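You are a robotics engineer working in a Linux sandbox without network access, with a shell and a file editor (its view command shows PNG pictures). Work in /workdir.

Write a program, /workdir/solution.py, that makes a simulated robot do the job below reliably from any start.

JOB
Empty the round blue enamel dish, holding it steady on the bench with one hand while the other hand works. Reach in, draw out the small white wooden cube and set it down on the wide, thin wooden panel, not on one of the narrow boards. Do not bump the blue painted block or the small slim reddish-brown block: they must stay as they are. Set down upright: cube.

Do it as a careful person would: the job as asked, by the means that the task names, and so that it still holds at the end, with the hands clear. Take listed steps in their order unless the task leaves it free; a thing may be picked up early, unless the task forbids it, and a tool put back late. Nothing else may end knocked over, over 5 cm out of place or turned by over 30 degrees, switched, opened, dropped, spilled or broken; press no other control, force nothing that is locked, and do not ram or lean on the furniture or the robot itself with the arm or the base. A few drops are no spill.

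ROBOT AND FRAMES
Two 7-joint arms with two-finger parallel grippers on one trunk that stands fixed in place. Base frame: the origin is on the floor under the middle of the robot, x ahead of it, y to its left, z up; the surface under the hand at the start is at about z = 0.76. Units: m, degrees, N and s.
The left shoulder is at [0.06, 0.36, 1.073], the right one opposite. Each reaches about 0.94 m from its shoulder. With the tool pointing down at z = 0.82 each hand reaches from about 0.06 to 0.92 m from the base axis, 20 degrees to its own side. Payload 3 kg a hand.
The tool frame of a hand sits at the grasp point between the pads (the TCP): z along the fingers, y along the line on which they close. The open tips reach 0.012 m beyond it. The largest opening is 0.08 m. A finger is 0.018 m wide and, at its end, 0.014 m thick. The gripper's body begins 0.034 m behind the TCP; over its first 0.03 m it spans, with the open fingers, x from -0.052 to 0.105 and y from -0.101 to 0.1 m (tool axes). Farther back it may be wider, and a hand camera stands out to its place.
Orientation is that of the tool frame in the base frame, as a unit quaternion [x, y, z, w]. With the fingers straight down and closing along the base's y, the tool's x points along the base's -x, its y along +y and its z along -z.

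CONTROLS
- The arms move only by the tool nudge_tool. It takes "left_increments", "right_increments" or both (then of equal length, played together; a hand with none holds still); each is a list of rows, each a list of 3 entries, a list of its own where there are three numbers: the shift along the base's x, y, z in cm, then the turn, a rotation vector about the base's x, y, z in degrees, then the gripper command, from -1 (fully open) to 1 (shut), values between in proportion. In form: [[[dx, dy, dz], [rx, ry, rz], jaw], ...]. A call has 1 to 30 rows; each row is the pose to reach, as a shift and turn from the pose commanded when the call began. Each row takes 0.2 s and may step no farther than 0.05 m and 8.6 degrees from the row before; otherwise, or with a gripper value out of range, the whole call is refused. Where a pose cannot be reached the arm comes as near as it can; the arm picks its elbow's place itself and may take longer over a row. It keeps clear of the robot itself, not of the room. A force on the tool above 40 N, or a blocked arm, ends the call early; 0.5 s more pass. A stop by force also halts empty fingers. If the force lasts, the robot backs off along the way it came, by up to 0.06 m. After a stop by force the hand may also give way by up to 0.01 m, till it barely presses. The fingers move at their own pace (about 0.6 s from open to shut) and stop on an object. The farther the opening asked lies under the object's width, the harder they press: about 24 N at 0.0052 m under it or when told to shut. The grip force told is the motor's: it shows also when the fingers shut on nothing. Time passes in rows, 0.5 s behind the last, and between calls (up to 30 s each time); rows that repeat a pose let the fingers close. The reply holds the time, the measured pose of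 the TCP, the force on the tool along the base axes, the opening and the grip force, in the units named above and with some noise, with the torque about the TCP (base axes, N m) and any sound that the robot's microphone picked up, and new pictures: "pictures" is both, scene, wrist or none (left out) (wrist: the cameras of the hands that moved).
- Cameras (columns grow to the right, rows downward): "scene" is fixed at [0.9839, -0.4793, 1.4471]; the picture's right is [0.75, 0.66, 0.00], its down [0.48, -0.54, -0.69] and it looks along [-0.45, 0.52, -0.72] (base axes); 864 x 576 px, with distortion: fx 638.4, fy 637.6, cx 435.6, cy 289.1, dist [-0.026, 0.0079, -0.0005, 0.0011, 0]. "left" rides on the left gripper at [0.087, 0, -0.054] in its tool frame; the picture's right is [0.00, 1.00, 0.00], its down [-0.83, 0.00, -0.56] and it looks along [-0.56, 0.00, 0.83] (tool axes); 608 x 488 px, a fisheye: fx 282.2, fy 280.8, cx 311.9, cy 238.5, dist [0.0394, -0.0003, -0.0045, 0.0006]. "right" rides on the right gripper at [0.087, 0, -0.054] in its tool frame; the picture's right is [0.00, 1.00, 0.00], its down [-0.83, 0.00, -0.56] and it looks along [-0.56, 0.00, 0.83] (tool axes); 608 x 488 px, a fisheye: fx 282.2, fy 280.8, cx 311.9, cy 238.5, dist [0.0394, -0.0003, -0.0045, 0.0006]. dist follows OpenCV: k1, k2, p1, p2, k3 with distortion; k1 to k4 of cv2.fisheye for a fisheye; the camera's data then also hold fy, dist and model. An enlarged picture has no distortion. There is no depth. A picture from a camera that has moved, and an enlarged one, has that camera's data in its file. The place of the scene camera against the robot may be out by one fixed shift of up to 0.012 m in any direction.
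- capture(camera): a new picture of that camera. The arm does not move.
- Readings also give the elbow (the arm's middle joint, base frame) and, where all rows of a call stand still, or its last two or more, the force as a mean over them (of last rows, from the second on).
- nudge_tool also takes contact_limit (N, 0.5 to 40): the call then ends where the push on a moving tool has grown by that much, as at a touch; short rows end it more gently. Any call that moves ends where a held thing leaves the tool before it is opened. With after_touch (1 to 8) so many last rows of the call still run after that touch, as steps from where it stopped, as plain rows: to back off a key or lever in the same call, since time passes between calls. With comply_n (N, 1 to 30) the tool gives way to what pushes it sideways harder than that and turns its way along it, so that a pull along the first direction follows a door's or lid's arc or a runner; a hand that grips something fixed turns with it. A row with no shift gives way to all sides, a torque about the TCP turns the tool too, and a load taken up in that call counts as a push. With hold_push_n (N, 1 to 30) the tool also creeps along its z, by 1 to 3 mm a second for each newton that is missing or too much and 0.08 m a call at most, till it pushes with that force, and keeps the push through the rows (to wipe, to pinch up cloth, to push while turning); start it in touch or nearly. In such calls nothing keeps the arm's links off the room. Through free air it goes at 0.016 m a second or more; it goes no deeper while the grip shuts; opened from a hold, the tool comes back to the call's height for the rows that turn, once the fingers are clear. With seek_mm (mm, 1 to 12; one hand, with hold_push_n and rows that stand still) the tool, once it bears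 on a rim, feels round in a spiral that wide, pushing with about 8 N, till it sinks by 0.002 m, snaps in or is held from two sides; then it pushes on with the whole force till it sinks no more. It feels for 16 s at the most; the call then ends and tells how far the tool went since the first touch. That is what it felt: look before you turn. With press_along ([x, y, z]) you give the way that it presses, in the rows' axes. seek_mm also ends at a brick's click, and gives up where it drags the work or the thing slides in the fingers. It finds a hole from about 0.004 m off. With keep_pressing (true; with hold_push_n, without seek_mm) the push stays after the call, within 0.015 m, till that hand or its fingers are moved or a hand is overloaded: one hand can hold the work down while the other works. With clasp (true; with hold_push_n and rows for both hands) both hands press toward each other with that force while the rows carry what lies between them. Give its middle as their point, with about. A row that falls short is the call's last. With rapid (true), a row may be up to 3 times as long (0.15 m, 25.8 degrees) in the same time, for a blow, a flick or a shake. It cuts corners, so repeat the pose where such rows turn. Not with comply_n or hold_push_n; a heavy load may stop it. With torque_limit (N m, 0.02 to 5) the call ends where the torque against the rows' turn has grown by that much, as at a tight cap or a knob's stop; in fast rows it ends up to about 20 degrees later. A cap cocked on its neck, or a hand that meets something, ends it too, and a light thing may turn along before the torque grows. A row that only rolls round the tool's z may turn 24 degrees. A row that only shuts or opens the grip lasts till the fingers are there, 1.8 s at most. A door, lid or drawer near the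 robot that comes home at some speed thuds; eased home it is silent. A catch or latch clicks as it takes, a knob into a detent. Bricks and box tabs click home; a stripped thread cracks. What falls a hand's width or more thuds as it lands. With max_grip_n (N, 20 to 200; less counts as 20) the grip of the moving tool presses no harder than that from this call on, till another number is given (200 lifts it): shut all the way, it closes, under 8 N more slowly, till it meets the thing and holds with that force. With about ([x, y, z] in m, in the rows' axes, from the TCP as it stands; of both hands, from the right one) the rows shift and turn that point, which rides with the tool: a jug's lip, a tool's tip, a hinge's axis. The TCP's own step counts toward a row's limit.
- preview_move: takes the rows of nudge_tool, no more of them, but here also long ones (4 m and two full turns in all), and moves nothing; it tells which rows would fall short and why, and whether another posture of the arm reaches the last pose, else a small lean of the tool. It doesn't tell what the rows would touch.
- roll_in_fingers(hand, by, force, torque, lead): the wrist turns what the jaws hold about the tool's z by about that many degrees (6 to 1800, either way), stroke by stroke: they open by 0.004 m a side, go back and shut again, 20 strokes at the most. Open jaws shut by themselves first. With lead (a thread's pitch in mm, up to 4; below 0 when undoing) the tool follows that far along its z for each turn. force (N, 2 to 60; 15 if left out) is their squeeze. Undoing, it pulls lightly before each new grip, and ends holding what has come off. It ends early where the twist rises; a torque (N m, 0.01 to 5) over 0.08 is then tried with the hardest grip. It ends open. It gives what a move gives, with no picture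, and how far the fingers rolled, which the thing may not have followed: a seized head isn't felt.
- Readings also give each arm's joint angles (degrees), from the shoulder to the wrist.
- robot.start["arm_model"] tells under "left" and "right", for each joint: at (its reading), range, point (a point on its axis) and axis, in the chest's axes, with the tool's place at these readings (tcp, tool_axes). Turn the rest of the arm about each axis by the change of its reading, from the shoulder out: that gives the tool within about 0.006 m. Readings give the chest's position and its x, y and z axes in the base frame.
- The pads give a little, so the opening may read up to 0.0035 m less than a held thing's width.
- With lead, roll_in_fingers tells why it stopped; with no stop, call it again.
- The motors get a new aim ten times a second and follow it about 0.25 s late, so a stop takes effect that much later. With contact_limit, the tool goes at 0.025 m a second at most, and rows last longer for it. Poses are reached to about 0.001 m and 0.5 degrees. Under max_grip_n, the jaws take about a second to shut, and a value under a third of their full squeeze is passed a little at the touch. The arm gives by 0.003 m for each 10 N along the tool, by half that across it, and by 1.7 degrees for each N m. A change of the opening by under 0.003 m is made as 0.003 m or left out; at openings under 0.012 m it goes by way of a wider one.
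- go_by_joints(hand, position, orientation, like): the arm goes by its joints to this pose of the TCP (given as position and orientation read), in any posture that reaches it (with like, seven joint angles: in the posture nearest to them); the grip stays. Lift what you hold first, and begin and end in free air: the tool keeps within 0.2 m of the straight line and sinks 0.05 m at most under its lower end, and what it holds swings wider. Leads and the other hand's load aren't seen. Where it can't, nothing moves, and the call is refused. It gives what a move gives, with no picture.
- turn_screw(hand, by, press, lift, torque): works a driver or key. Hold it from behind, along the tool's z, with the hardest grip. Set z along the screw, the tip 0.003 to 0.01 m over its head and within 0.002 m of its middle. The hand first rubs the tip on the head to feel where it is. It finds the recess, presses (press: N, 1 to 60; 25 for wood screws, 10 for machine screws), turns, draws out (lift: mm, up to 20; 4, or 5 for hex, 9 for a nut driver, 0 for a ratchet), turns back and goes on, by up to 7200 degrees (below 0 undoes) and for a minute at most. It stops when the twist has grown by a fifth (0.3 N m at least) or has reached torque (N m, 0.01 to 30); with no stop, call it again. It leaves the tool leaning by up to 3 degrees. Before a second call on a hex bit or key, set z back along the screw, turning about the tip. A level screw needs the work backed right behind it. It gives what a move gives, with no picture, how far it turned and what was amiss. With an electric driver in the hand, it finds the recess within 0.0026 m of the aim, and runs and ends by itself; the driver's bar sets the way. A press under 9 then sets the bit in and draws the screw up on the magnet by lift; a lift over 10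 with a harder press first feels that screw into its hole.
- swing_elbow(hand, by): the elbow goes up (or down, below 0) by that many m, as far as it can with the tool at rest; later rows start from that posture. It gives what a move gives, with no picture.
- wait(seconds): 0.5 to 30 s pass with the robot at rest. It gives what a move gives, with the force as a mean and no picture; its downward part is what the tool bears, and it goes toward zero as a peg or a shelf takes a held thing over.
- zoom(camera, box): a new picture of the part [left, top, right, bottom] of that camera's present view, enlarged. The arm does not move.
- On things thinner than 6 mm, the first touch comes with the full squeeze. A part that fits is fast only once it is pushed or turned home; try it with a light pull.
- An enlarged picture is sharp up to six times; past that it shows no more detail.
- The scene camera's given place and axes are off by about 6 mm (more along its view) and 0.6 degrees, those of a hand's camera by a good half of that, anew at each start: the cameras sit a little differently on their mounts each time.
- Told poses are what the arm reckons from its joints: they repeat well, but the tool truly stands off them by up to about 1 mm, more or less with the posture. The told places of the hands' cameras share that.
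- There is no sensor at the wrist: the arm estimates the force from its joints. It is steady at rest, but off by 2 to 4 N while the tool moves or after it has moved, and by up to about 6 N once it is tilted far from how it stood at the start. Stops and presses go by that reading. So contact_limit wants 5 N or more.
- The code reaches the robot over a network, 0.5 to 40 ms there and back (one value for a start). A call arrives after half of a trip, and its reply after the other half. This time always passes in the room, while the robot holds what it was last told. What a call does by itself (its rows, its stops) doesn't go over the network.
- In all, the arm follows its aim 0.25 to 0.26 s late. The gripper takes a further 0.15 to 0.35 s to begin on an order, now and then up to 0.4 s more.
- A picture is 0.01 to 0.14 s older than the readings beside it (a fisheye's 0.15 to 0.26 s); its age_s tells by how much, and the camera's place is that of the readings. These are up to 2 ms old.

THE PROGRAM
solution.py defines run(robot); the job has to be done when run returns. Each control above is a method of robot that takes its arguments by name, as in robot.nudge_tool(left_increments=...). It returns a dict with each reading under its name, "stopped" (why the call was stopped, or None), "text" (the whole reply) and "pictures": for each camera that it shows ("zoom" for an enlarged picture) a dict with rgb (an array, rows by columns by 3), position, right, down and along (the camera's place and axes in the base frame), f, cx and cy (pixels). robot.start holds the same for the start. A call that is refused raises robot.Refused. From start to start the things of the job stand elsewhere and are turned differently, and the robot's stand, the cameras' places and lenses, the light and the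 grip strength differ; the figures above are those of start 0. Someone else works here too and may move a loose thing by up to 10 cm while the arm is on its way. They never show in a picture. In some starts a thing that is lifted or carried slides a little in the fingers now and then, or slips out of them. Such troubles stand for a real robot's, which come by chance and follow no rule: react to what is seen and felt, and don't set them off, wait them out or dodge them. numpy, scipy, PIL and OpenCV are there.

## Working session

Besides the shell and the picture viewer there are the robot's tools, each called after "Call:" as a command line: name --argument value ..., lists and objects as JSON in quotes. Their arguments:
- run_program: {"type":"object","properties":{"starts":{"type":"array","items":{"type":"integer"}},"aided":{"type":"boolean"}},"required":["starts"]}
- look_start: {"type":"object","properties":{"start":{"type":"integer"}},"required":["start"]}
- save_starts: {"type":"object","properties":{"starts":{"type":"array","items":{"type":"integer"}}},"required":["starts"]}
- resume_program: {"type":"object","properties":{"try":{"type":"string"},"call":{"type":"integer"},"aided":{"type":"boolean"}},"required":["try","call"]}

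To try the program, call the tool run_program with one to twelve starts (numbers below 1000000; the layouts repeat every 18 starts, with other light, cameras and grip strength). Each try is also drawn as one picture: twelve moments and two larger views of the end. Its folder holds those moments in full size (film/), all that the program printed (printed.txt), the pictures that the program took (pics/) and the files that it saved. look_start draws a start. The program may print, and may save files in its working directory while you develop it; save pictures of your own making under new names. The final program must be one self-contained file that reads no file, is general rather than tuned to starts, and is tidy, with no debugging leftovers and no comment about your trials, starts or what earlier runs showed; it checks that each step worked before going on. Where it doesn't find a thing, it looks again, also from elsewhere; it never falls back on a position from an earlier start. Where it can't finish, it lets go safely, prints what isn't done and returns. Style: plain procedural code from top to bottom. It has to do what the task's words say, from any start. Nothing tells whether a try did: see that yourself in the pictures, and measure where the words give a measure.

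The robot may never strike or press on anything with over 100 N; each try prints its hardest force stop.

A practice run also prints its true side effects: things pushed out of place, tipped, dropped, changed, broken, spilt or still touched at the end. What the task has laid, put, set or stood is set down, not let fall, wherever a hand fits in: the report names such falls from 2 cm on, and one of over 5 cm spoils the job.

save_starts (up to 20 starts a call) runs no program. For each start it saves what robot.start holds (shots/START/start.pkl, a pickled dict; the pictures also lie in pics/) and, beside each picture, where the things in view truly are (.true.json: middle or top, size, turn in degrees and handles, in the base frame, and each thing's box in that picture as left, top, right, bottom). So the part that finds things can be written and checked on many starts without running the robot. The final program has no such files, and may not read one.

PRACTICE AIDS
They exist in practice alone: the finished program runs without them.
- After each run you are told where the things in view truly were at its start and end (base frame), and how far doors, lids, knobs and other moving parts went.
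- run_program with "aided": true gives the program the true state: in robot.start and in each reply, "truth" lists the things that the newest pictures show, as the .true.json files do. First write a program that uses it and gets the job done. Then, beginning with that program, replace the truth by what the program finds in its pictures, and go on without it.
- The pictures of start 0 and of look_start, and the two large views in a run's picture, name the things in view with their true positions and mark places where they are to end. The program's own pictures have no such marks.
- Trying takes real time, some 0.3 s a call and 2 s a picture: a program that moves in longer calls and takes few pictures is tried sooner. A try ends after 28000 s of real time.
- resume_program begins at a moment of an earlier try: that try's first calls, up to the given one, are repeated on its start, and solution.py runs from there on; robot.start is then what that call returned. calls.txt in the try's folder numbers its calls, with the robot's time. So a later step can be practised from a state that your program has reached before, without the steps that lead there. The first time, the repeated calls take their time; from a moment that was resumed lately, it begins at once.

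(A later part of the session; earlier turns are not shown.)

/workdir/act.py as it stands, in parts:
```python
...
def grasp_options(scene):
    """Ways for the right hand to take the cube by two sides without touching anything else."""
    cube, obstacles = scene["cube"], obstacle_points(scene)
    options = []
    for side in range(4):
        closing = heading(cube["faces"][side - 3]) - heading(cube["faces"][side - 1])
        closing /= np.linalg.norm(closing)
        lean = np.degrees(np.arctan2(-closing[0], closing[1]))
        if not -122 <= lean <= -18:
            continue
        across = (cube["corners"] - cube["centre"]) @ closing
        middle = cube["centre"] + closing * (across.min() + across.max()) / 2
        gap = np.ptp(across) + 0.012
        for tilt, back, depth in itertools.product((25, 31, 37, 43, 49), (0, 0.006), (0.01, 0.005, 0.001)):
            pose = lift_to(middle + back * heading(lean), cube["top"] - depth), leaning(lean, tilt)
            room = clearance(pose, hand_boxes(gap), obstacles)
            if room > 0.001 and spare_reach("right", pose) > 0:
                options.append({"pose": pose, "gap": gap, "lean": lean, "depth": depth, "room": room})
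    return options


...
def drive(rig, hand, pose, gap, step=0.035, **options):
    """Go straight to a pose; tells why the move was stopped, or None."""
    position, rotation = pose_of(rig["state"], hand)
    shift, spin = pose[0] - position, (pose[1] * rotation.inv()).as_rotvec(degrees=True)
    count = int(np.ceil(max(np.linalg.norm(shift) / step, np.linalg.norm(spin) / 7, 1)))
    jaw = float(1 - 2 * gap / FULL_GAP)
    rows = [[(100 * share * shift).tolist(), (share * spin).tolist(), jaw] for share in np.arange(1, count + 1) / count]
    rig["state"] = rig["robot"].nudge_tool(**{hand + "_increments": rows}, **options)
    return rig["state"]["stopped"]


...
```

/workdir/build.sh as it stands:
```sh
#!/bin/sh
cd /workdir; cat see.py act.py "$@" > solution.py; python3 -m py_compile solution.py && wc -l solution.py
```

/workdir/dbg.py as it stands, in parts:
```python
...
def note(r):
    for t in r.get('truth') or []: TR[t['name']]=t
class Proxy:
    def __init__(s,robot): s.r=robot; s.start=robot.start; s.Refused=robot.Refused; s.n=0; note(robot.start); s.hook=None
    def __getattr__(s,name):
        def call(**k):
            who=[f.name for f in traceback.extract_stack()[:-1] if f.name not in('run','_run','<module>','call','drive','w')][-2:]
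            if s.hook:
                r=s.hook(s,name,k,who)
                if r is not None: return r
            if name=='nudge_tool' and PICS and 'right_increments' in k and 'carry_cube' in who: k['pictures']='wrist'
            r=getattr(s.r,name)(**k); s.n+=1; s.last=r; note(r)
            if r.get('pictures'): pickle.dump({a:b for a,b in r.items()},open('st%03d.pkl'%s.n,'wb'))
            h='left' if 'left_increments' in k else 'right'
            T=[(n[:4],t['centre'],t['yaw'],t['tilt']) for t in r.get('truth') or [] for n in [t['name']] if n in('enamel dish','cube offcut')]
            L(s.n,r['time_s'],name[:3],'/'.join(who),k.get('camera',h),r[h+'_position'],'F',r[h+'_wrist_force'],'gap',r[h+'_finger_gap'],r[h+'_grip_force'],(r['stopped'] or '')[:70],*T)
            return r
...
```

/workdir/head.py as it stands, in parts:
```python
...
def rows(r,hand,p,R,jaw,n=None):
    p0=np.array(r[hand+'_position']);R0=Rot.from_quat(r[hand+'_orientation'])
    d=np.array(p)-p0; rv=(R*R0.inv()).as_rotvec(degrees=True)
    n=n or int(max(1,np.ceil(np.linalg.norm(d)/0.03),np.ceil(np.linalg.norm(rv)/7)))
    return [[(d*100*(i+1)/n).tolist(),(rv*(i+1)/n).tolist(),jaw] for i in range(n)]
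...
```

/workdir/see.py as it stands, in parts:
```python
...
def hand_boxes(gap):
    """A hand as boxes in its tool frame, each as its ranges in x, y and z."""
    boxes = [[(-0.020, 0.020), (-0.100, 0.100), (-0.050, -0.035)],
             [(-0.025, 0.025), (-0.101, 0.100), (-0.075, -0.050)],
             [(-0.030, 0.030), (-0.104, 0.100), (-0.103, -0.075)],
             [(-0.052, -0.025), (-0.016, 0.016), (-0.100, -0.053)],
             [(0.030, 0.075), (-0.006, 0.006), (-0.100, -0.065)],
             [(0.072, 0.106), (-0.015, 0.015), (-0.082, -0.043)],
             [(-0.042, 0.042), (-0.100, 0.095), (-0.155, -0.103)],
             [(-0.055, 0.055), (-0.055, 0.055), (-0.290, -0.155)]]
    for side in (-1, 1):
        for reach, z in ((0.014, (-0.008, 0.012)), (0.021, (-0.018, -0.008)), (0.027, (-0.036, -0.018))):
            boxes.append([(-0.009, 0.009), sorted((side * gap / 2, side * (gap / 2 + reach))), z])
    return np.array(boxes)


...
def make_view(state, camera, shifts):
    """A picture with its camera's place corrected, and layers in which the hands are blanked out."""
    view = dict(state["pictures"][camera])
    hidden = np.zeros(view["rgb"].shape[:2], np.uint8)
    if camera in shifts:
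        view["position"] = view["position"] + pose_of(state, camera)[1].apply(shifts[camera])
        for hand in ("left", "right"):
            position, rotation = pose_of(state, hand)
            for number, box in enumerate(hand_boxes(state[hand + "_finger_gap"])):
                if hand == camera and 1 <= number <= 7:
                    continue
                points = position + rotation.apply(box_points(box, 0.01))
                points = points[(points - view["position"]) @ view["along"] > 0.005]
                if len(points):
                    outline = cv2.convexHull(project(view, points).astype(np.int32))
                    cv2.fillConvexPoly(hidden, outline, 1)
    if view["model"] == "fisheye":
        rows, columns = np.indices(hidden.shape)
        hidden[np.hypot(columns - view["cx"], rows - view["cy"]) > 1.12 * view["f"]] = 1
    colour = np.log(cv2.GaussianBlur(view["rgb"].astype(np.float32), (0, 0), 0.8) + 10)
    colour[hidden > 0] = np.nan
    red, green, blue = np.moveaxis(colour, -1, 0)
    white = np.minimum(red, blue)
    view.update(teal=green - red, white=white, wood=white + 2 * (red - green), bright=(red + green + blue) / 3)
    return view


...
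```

```bash
cd /workdir && python3 - <<'E'
s=open('see.py').read()
s=s.replace('''             [(0.072, 0.106), (-0.015, 0.015), (-0.082, -0.043)],
''','''             [(0.072, 0.106), (-0.015, 0.015), (-0.082, -0.055)],
             [(0.080, 0.100), (-0.015, 0.015), (-0.055, -0.044)],
''').replace("if hand == camera and 1 <= number <= 7:","if hand == camera and 1 <= number <= 8:")
open('see.py','w').write(s)
s=open('act.py').read()
s=s.replace('''        gap = np.ptp(across) + 0.012
        for tilt, back, depth in itertools.product((25, 31, 37, 43, 49), (0, 0.006), (0.01, 0.005, 0.001)):
''','''        depths = ((0.01, 0.012), (0.005, 0.011), (0.001, 0.01), (-0.003, 0.008))
        for tilt, back, (depth, play) in itertools.product((25, 31, 37, 43, 49), (0, 0.006), depths):
            gap = np.ptp(across) + play
''')
open('act.py','w').write(s)
E
./build.sh && cp solution.py sol.py && python3 t6.py && ./build.sh dbg.py
```

```text
667 solution.py
(0.436, 0.02) b 45 lean -87 tilt 49 depth 0.010 room 0.0036 apart 0.013 land [0.235 0.    0.808] lean -120 route [[0.001, -0.023, 0.838], [0.064, -0.097, 0.838]] minapart 0.013 0.4 0.9s
(0.5, 0.007) b 45 lean -87 tilt 49 depth 0.010 room 0.0036 apart 0.013 land [0.235 0.    0.808] lean -120 route [[0.001, -0.023, 0.838], [0.064, -0.097, 0.838]] minapart 0.013 0.4 0.9s
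(0.6, 0.06) b 45 lean -87 tilt 49 depth 0.010 room 0.0036 apart 0.013 land [ 0.205 -0.015  0.808] lean -105 route [[0.001, -0.023, 0.838], [0.057, -0.101, 0.838]] minapart 0.013 0.4 0.9s
(0.6, -0.03) b 45 lean -87 tilt 49 depth 0.010 room 0.0036 apart 0.013 land [ 0.205 -0.015  0.808] lean -105 route [[0.001, -0.023, 0.838], [0.057, -0.101, 0.838]] minapart 0.013 0.4 0.9s
10 b 53 lean -77 tilt 49 depth 0.010 room 0.0037 apart 0.013 land [ 0.205 -0.015  0.808] lean -105 route [[0.005, -0.023, 0.838], [0.073, -0.099, 0.838]] minapart 0.013 0.4 0.9s
25 b 69 lean -62 tilt 49 depth 0.010 room 0.0039 apart 0.013 land [0.205 0.    0.808] lean -105 route [[0.011, -0.021, 0.838], [0.097, -0.086, 0.838]] minapart 0.013 0.4 0.9s
40 b 85 lean -47 tilt 49 depth 0.010 room 0.0036 apart 0.013 land [0.19  0.    0.808] lean -105 route [[0.016, -0.017, 0.838], [0.114, -0.071, 0.838]] minapart 0.013 0.4 0.8s
55 b 5 lean -118 tilt 49 depth 0.010 room 0.0034 apart 0.014 land [ 0.19  -0.036  0.808] lean -90 route [[-0.012, -0.025, 0.838], [0.001, -0.099, 0.838]] minapart 0.014 0.7 1.2s
70 b 37 lean -103 tilt 49 depth 0.010 room 0.0031 apart 0.013 land [ 0.19  -0.021  0.808] lean -90 route [[-0.005, -0.028, 0.838], [0.026, -0.104, 0.838]] minapart 0.013 0.4 0.9s
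85 b 53 lean -88 tilt 49 depth 0.010 room 0.0030 apart 0.012 land [ 0.203 -0.006  0.808] lean -105 route [[0.002, -0.028, 0.838], [0.055, -0.102, 0.838]] minapart 0.013 0.4 0.9s
off 0 b 101 lean -87 tilt 49 depth -0.003 room 0.0023 apart 0.013 land [ 0.188 -0.021  0.821] lean -105 route [[0.019, -0.029, 0.851], [0.063, -0.067, 0.851]] minapart 0.015 0.1 0.6s
off 45 b 53 lean -87 tilt 49 depth 0.001 room 0.0026 apart 0.010 land [ 0.188 -0.021  0.817] lean -105 route [[0.014, -0.017, 0.847], [0.062, -0.098, 0.847]] minapart 0.008 0.2 0.8s
off 90 there is no room for both hands at the dish
off 135 there is no room for both hands at the dish
off 180 b 37 lean -87 tilt 49 depth -0.003 room 0.0021 apart 0.013 land [ 0.19  -0.021  0.821] lean -90 route [[-0.015, -0.029, 0.851], [0.04, -0.107, 0.851]] minapart 0.013 0.1 0.6s
off 225 b 45 lean -87 tilt 49 depth -0.003 room 0.0051 apart 0.021 land [ 0.19  -0.015  0.821] lean -90 route [[-0.011, -0.024, 0.851], [0.043, -0.102, 0.851]] minapart 0.017 0.2 0.7s
off 270 b 45 lean -87 tilt 49 depth 0.001 room 0.0062 apart 0.024 land [ 0.19  -0.015  0.817] lean -90 route [[0.001, -0.029, 0.847], [0.052, -0.106, 0.847]] minapart 0.017 0.3 0.9s
off 315 b 61 lean -87 tilt 49 depth -0.003 room 0.0062 apart 0.020 land [ 0.19  -0.015  0.821] lean -105 route [[0.013, -0.024, 0.851], [0.061, -0.102, 0.851]] minapart 0.020 0.2 0.7s
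712 solution.py
```

Call:
run_program --starts '[0,8]' --aided true

```text
start 0: the program crashed; ended at 0 s after 1 calls; force stops 0; side effects: none; picture: runs/008_start0/film.png
truly, at the start (base frame, m): enamel dish middle [0.5, 0.007, 0.778], turned -90.0 degrees; cube offcut middle [0.501, 0.006, 0.784], turned -90.0 degrees; spare panel top top [0.735, 0.007, 0.778], turned -90.0 degrees; painted offcut middle [0.73, 0.146, 0.793], turned -90.0 degrees; slim offcut middle [0.737, -0.135, 0.788], turned -90.0 degrees; yellow tape lock middle [0.677, -0.258, 0.799], slid to 0.0 (shut 0.0, open 0.01); yellow tape measure middle [0.67, -0.298, 0.795], turned 80.0 degrees; yellow tape hook middle [0.672, -0.286, 0.769], slid to -0.0 (shut 0.0, open 0.554); sanding block middle [0.68, 0.337, 0.775], turned -5.0 degrees; spare panel middle [0.735, 0.007, 0.769], turned -89.0 degrees; red pencil middle [0.81, -0.343, 0.764], turned -10.0 degrees; front nail middle [0.83, 0.352, 0.818], slid to 0.0 (shut 0.0, open 0.029); small try square middle [0.793, -0.52, 0.765], turned 0.0 degrees; middle nail middle [0.89, 0.352, 0.818], slid to 0.0 (shut 0.0, open 0.029); felt waxing block middle [0.935, -0.293, 0.774], turned -80.0 degrees; nailed block middle [0.89, 0.352, 0.782], turned 0.0 degrees
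truly, at the end (base frame, m): enamel dish middle [0.5, 0.007, 0.778], turned -90.0 degrees; cube offcut middle [0.501, 0.006, 0.784], turned -90.0 degrees; spare panel top top [0.735, 0.007, 0.778], turned -90.0 degrees; painted offcut middle [0.73, 0.146, 0.793], turned -90.0 degrees; slim offcut middle [0.737, -0.135, 0.788], turned -90.0 degrees; yellow tape lock middle [0.677, -0.258, 0.799], slid to 0.0 (shut 0.0, open 0.01); yellow tape measure middle [0.67, -0.298, 0.795], turned 80.0 degrees; yellow tape hook middle [0.672, -0.286, 0.769], slid to -0.0 (shut 0.0, open 0.554); sanding block middle [0.68, 0.337, 0.775], turned -5.0 degrees; spare panel middle [0.735, 0.007, 0.769], turned -89.0 degrees; red pencil middle [0.81, -0.343, 0.764], turned -10.0 degrees; front nail middle [0.83, 0.352, 0.818], slid to 0.0 (shut 0.0, open 0.029); small try square middle [0.793, -0.52, 0.765], turned 0.0 degrees; middle nail middle [0.89, 0.352, 0.818], slid to 0.0 (shut 0.0, open 0.029); felt waxing block middle [0.935, -0.293, 0.774], turned -80.0 degrees; nailed block middle [0.89, 0.352, 0.782], turned 0.0 degrees
truly, parts that move: yellow tape lock slides from 0 (shut) to 10 (open) mm: 0 at the start, 0 to 0 on the way, 0 at the end; yellow tape hook slides from 0 (shut) to 554 (open) mm: -0 at the start, -0 to -0 on the way, -0 at the end; front nail slides from 0 (shut) to 29 (open) mm: 0 at the start, 0 to 0 on the way, 0 at the end; middle nail slides from 0 (shut) to 29 (open) mm: 0 at the start, 0 to 0 on the way, 0 at the end
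Traceback (most recent call last):
  File "solution.py", line 712, in run
    _run(p)
    ~~~~^^^
  File "solution.py", line 659, in run
    do_job(rig)
    ~~~~~~^^^^^
  File "solution.py", line 627, in do_job
    rig["dish"] = locate_dish(rig)
                  ~~~~~~~~~~~^^^^^
  File "solution.py", line 510, in locate_dish
    dish = find_dish(look(rig, camera), (0.55, 0.0), (0.3, 0.4))
                     ~~~~^^^^^^^^^^^^^
  File "solution.py", line 487, in look
    rig["state"] = rig["robot"].capture(camera=camera)
                   ~~~~~~~~~~~~~~~~~~~~^^^^^^^^^^^^^^^
  File "solution.py", line 691, in call
    L(s.n,r['time_s'],name[:3],'/'.join(who),k.get('camera',h),r[h+'_position'],'F',r[h+'_wrist_force'],'gap',r[h+'_finger_gap'],r[h+'_grip_force'],(r['stopped'] or '')[:70],*T)
          ~^^^^^^^^^^
KeyError: 'time_s'

start 8: the program crashed; ended at 0 s after 1 calls; force stops 0; side effects: none; picture: runs/008_start8/film.png
truly, at the start (base frame, m): enamel dish middle [0.6, 0.06, 0.778], turned -90.0 degrees; cube offcut middle [0.601, 0.059, 0.784], turned -90.0 degrees; spare panel top top [0.835, 0.06, 0.778], turned -90.0 degrees; painted offcut middle [0.83, 0.199, 0.793], turned -90.0 degrees; slim offcut middle [0.837, -0.082, 0.788], turned -90.0 degrees; yellow tape lock middle [0.777, -0.205, 0.799], slid to 0.0 (shut 0.0, open 0.01); yellow tape measure middle [0.77, -0.245, 0.795], turned 80.0 degrees; yellow tape hook middle [0.772, -0.233, 0.769], slid to -0.0 (shut 0.0, open 0.554); red pencil middle [0.91, -0.29, 0.764], turned -10.0 degrees; small try square middle [0.893, -0.47, 0.765], turned 0.0 degrees; spare panel middle [0.835, 0.06, 0.769], turned -89.0 degrees
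truly, at the end (base frame, m): enamel dish middle [0.6, 0.06, 0.778], turned -90.0 degrees; cube offcut middle [0.601, 0.059, 0.784], turned -90.0 degrees; spare panel top top [0.835, 0.06, 0.778], turned -90.0 degrees; painted offcut middle [0.83, 0.199, 0.793], turned -90.0 degrees; slim offcut middle [0.837, -0.082, 0.788], turned -90.0 degrees; yellow tape lock middle [0.777, -0.205, 0.799], slid to 0.0 (shut 0.0, open 0.01); yellow tape measure middle [0.77, -0.245, 0.795], turned 80.0 degrees; yellow tape hook middle [0.772, -0.233, 0.769], slid to -0.0 (shut 0.0, open 0.554); red pencil middle [0.91, -0.29, 0.764], turned -10.0 degrees; small try square middle [0.893, -0.47, 0.765], turned 0.0 degrees; spare panel middle [0.835, 0.06, 0.769], turned -89.0 degrees
truly, parts that move: yellow tape lock slides from 0 (shut) to 10 (open) mm: 0 at the start, 0 to 0 on the way, 0 at the end; yellow tape hook slides from 0 (shut) to 554 (open) mm: -0 at the start, -0 to -0 on the way, -0 at the end
Traceback (most recent call last):
  File "solution.py", line 712, in run
    _run(p)
    ~~~~^^^
  File "solution.py", line 659, in run
    do_job(rig)
    ~~~~~~^^^^^
  File "solution.py", line 627, in do_job
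    rig["dish"] = locate_dish(rig)
                  ~~~~~~~~~~~^^^^^
  File "solution.py", line 510, in locate_dish
    dish = find_dish(look(rig, camera), (0.55, 0.0), (0.3, 0.4))
                     ~~~~^^^^^^^^^^^^^
  File "solution.py", line 487, in look
    rig["state"] = rig["robot"].capture(camera=camera)
                   ~~~~~~~~~~~~~~~~~~~~^^^^^^^^^^^^^^^
  File "solution.py", line 691, in call
    L(s.n,r['time_s'],name[:3],'/'.join(who),k.get('camera',h),r[h+'_position'],'F',r[h+'_wrist_force'],'gap',r[h+'_finger_gap'],r[h+'_grip_force'],(r['stopped'] or '')[:70],*T)
          ~^^^^^^^^^^
KeyError: 'time_s'
```

```bash
cd /workdir && python3 - <<'E'
s=open('act.py').read()
s=s.replace('''    rig["state"] = rig["robot"].capture(camera=camera)
''','''    rig["state"] = dict(rig["state"], pictures=rig["robot"].capture(camera=camera)["pictures"])
''')
s=s.replace('''**{hand + "_increments": rows}, **options)
    return rig["state"]["stopped"]''','''**{hand + "_increments": rows + rows[-1:]}, **options)
    return rig["state"]["stopped"]''')
open('act.py','w').write(s)
s=open('dbg.py').read()
s=s.replace("s.n+=1; s.last=r; note(r)\n","s.n+=1; r0=r; note(r)\n            if name=='capture': r=dict(s.last,truth=r.get('truth'),pictures=r['pictures'],stopped=None)\n            s.last=r\n").replace("            return r\n        return call","            return r0\n        return call").replace("s.hook=None","s.hook=None; s.last=robot.start")
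open('dbg.py','w').write(s)
E
./build.sh dbg.py
```

```text
714 solution.py
```

Call:
run_program --starts '[0,8]' --aided true

```text
start 0: the program ran to its end; ended at 61 s after 48 calls; force stops 0; side effects: none; picture: runs/009_start0/film.png
truly, at the start (base frame, m): enamel dish middle [0.5, 0.007, 0.778], turned -90.0 degrees; cube offcut middle [0.501, 0.006, 0.784], turned -90.0 degrees; spare panel top top [0.735, 0.007, 0.778], turned -90.0 degrees; painted offcut middle [0.73, 0.146, 0.793], turned -90.0 degrees; slim offcut middle [0.737, -0.135, 0.788], turned -90.0 degrees; yellow tape lock middle [0.677, -0.258, 0.799], slid to 0.0 (shut 0.0, open 0.01); yellow tape measure middle [0.67, -0.298, 0.795], turned 80.0 degrees; yellow tape hook middle [0.672, -0.286, 0.769], slid to -0.0 (shut 0.0, open 0.554); sanding block middle [0.68, 0.337, 0.775], turned -5.0 degrees; spare panel middle [0.735, 0.007, 0.769], turned -89.0 degrees; red pencil middle [0.81, -0.343, 0.764], turned -10.0 degrees; front nail middle [0.83, 0.352, 0.818], slid to 0.0 (shut 0.0, open 0.029); small try square middle [0.793, -0.52, 0.765], turned 0.0 degrees; middle nail middle [0.89, 0.352, 0.818], slid to 0.0 (shut 0.0, open 0.029); felt waxing block middle [0.935, -0.293, 0.774], turned -80.0 degrees; nailed block middle [0.89, 0.352, 0.782], turned 0.0 degrees
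truly, at the end (base frame, m): enamel dish middle [0.497, 0.003, 0.778], turned -95.0 degrees; cube offcut middle [0.75, 0.024, 0.798], turned -94.0 degrees; spare panel top top [0.735, 0.007, 0.778], turned -90.0 degrees; painted offcut middle [0.73, 0.146, 0.793], turned -90.0 degrees; slim offcut middle [0.737, -0.135, 0.788], turned -90.0 degrees; yellow tape lock middle [0.677, -0.258, 0.799], slid to 0.0 (shut 0.0, open 0.01); yellow tape measure middle [0.67, -0.298, 0.795], turned 80.0 degrees; yellow tape hook middle [0.672, -0.286, 0.769], slid to -0.0 (shut 0.0, open 0.554); sanding block middle [0.68, 0.337, 0.775], turned -5.0 degrees; front nail middle [0.83, 0.352, 0.818], slid to 0.0 (shut 0.0, open 0.029); red pencil middle [0.81, -0.343, 0.764], turned -10.0 degrees; spare panel middle [0.735, 0.007, 0.769], turned -89.0 degrees; small try square middle [0.793, -0.52, 0.765], turned 0.0 degrees; middle nail middle [0.89, 0.352, 0.818], slid to 0.0 (shut 0.0, open 0.029); nailed block middle [0.89, 0.352, 0.782], turned 0.0 degrees
truly, parts that move: yellow tape lock slides from 0 (shut) to 10 (open) mm: 0 at the start, 0 to 0 on the way, 0 at the end; yellow tape hook slides from 0 (shut) to 554 (open) mm: -0 at the start, -0 to -0 on the way, -0 at the end; front nail slides from 0 (shut) to 29 (open) mm: 0 at the start, 0 to 0 on the way, 0 at the end; middle nail slides from 0 (shut) to 29 (open) mm: 0 at the start, 0 to 0 on the way, 0 at the end
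The dish is empty and the cube stands on the panel.

start 8: the program ran to its end; ended at 147 s after 124 calls; force stops 0; side effects: none; picture: runs/009_start8/film.png
truly, at the start (base frame, m): enamel dish middle [0.6, 0.06, 0.778], turned -90.0 degrees; cube offcut middle [0.601, 0.059, 0.784], turned -90.0 degrees; spare panel top top [0.835, 0.06, 0.778], turned -90.0 degrees; painted offcut middle [0.83, 0.199, 0.793], turned -90.0 degrees; slim offcut middle [0.837, -0.082, 0.788], turned -90.0 degrees; yellow tape lock middle [0.777, -0.205, 0.799], slid to 0.0 (shut 0.0, open 0.01); yellow tape measure middle [0.77, -0.245, 0.795], turned 80.0 degrees; yellow tape hook middle [0.772, -0.233, 0.769], slid to -0.0 (shut 0.0, open 0.554); red pencil middle [0.91, -0.29, 0.764], turned -10.0 degrees; small try square middle [0.893, -0.47, 0.765], turned 0.0 degrees; spare panel middle [0.835, 0.06, 0.769], turned -89.0 degrees
truly, at the end (base frame, m): enamel dish middle [0.597, 0.056, 0.778], turned -95.0 degrees; cube offcut middle [0.791, 0.043, 0.798], turned -123.0 degrees; spare panel top top [0.835, 0.06, 0.778], turned -90.0 degrees; painted offcut middle [0.83, 0.199, 0.793], turned -90.0 degrees; slim offcut middle [0.837, -0.082, 0.788], turned -90.0 degrees; yellow tape lock middle [0.777, -0.205, 0.799], slid to 0.0 (shut 0.0, open 0.01); yellow tape measure middle [0.77, -0.245, 0.795], turned 80.0 degrees; yellow tape hook middle [0.772, -0.233, 0.769], slid to -0.0 (shut 0.0, open 0.554); sanding block middle [0.78, 0.39, 0.775], turned -5.0 degrees; front nail middle [0.93, 0.405, 0.818], slid to 0.0 (shut 0.0, open 0.029); red pencil middle [0.91, -0.29, 0.764], turned -10.0 degrees; spare panel middle [0.835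, 0.06, 0.769], turned -89.0 degrees; small try square middle [0.893, -0.47, 0.765], turned 0.0 degrees; middle nail middle [0.99, 0.405, 0.818], slid to 0.0 (shut 0.0, open 0.029); nailed block middle [0.99, 0.405, 0.782], turned 0.0 degrees
truly, parts that move: yellow tape lock slides from 0 (shut) to 10 (open) mm: 0 at the start, 0 to 0 on the way, 0 at the end; yellow tape hook slides from 0 (shut) to 554 (open) mm: -0 at the start, -0 to -0 on the way, -0 at the end; front nail slides from 0 (shut) to 29 (open) mm: 0 at the start, 0 to 0 on the way, 0 at the end; tool drawer slides from 0 (shut) to 320 (open) mm: 0 at the start, 0 to 0 on the way, 0 at the end; middle nail slides from 0 (shut) to 29 (open) mm: 0 at the start, 0 to 0 on the way, 0 at the end; sundries drawer slides from 0 (shut) to 320 (open) mm: 0 at the start, 0 to 0 on the way, 0 at the end
Trying again: not found: cube
Trying again: no free spot of the panel is in reach
Trying again: not found: cube
Trying again: not found: cube
Trying again: no free spot of the panel is in reach
The dish is empty and the cube stands on the panel.
```

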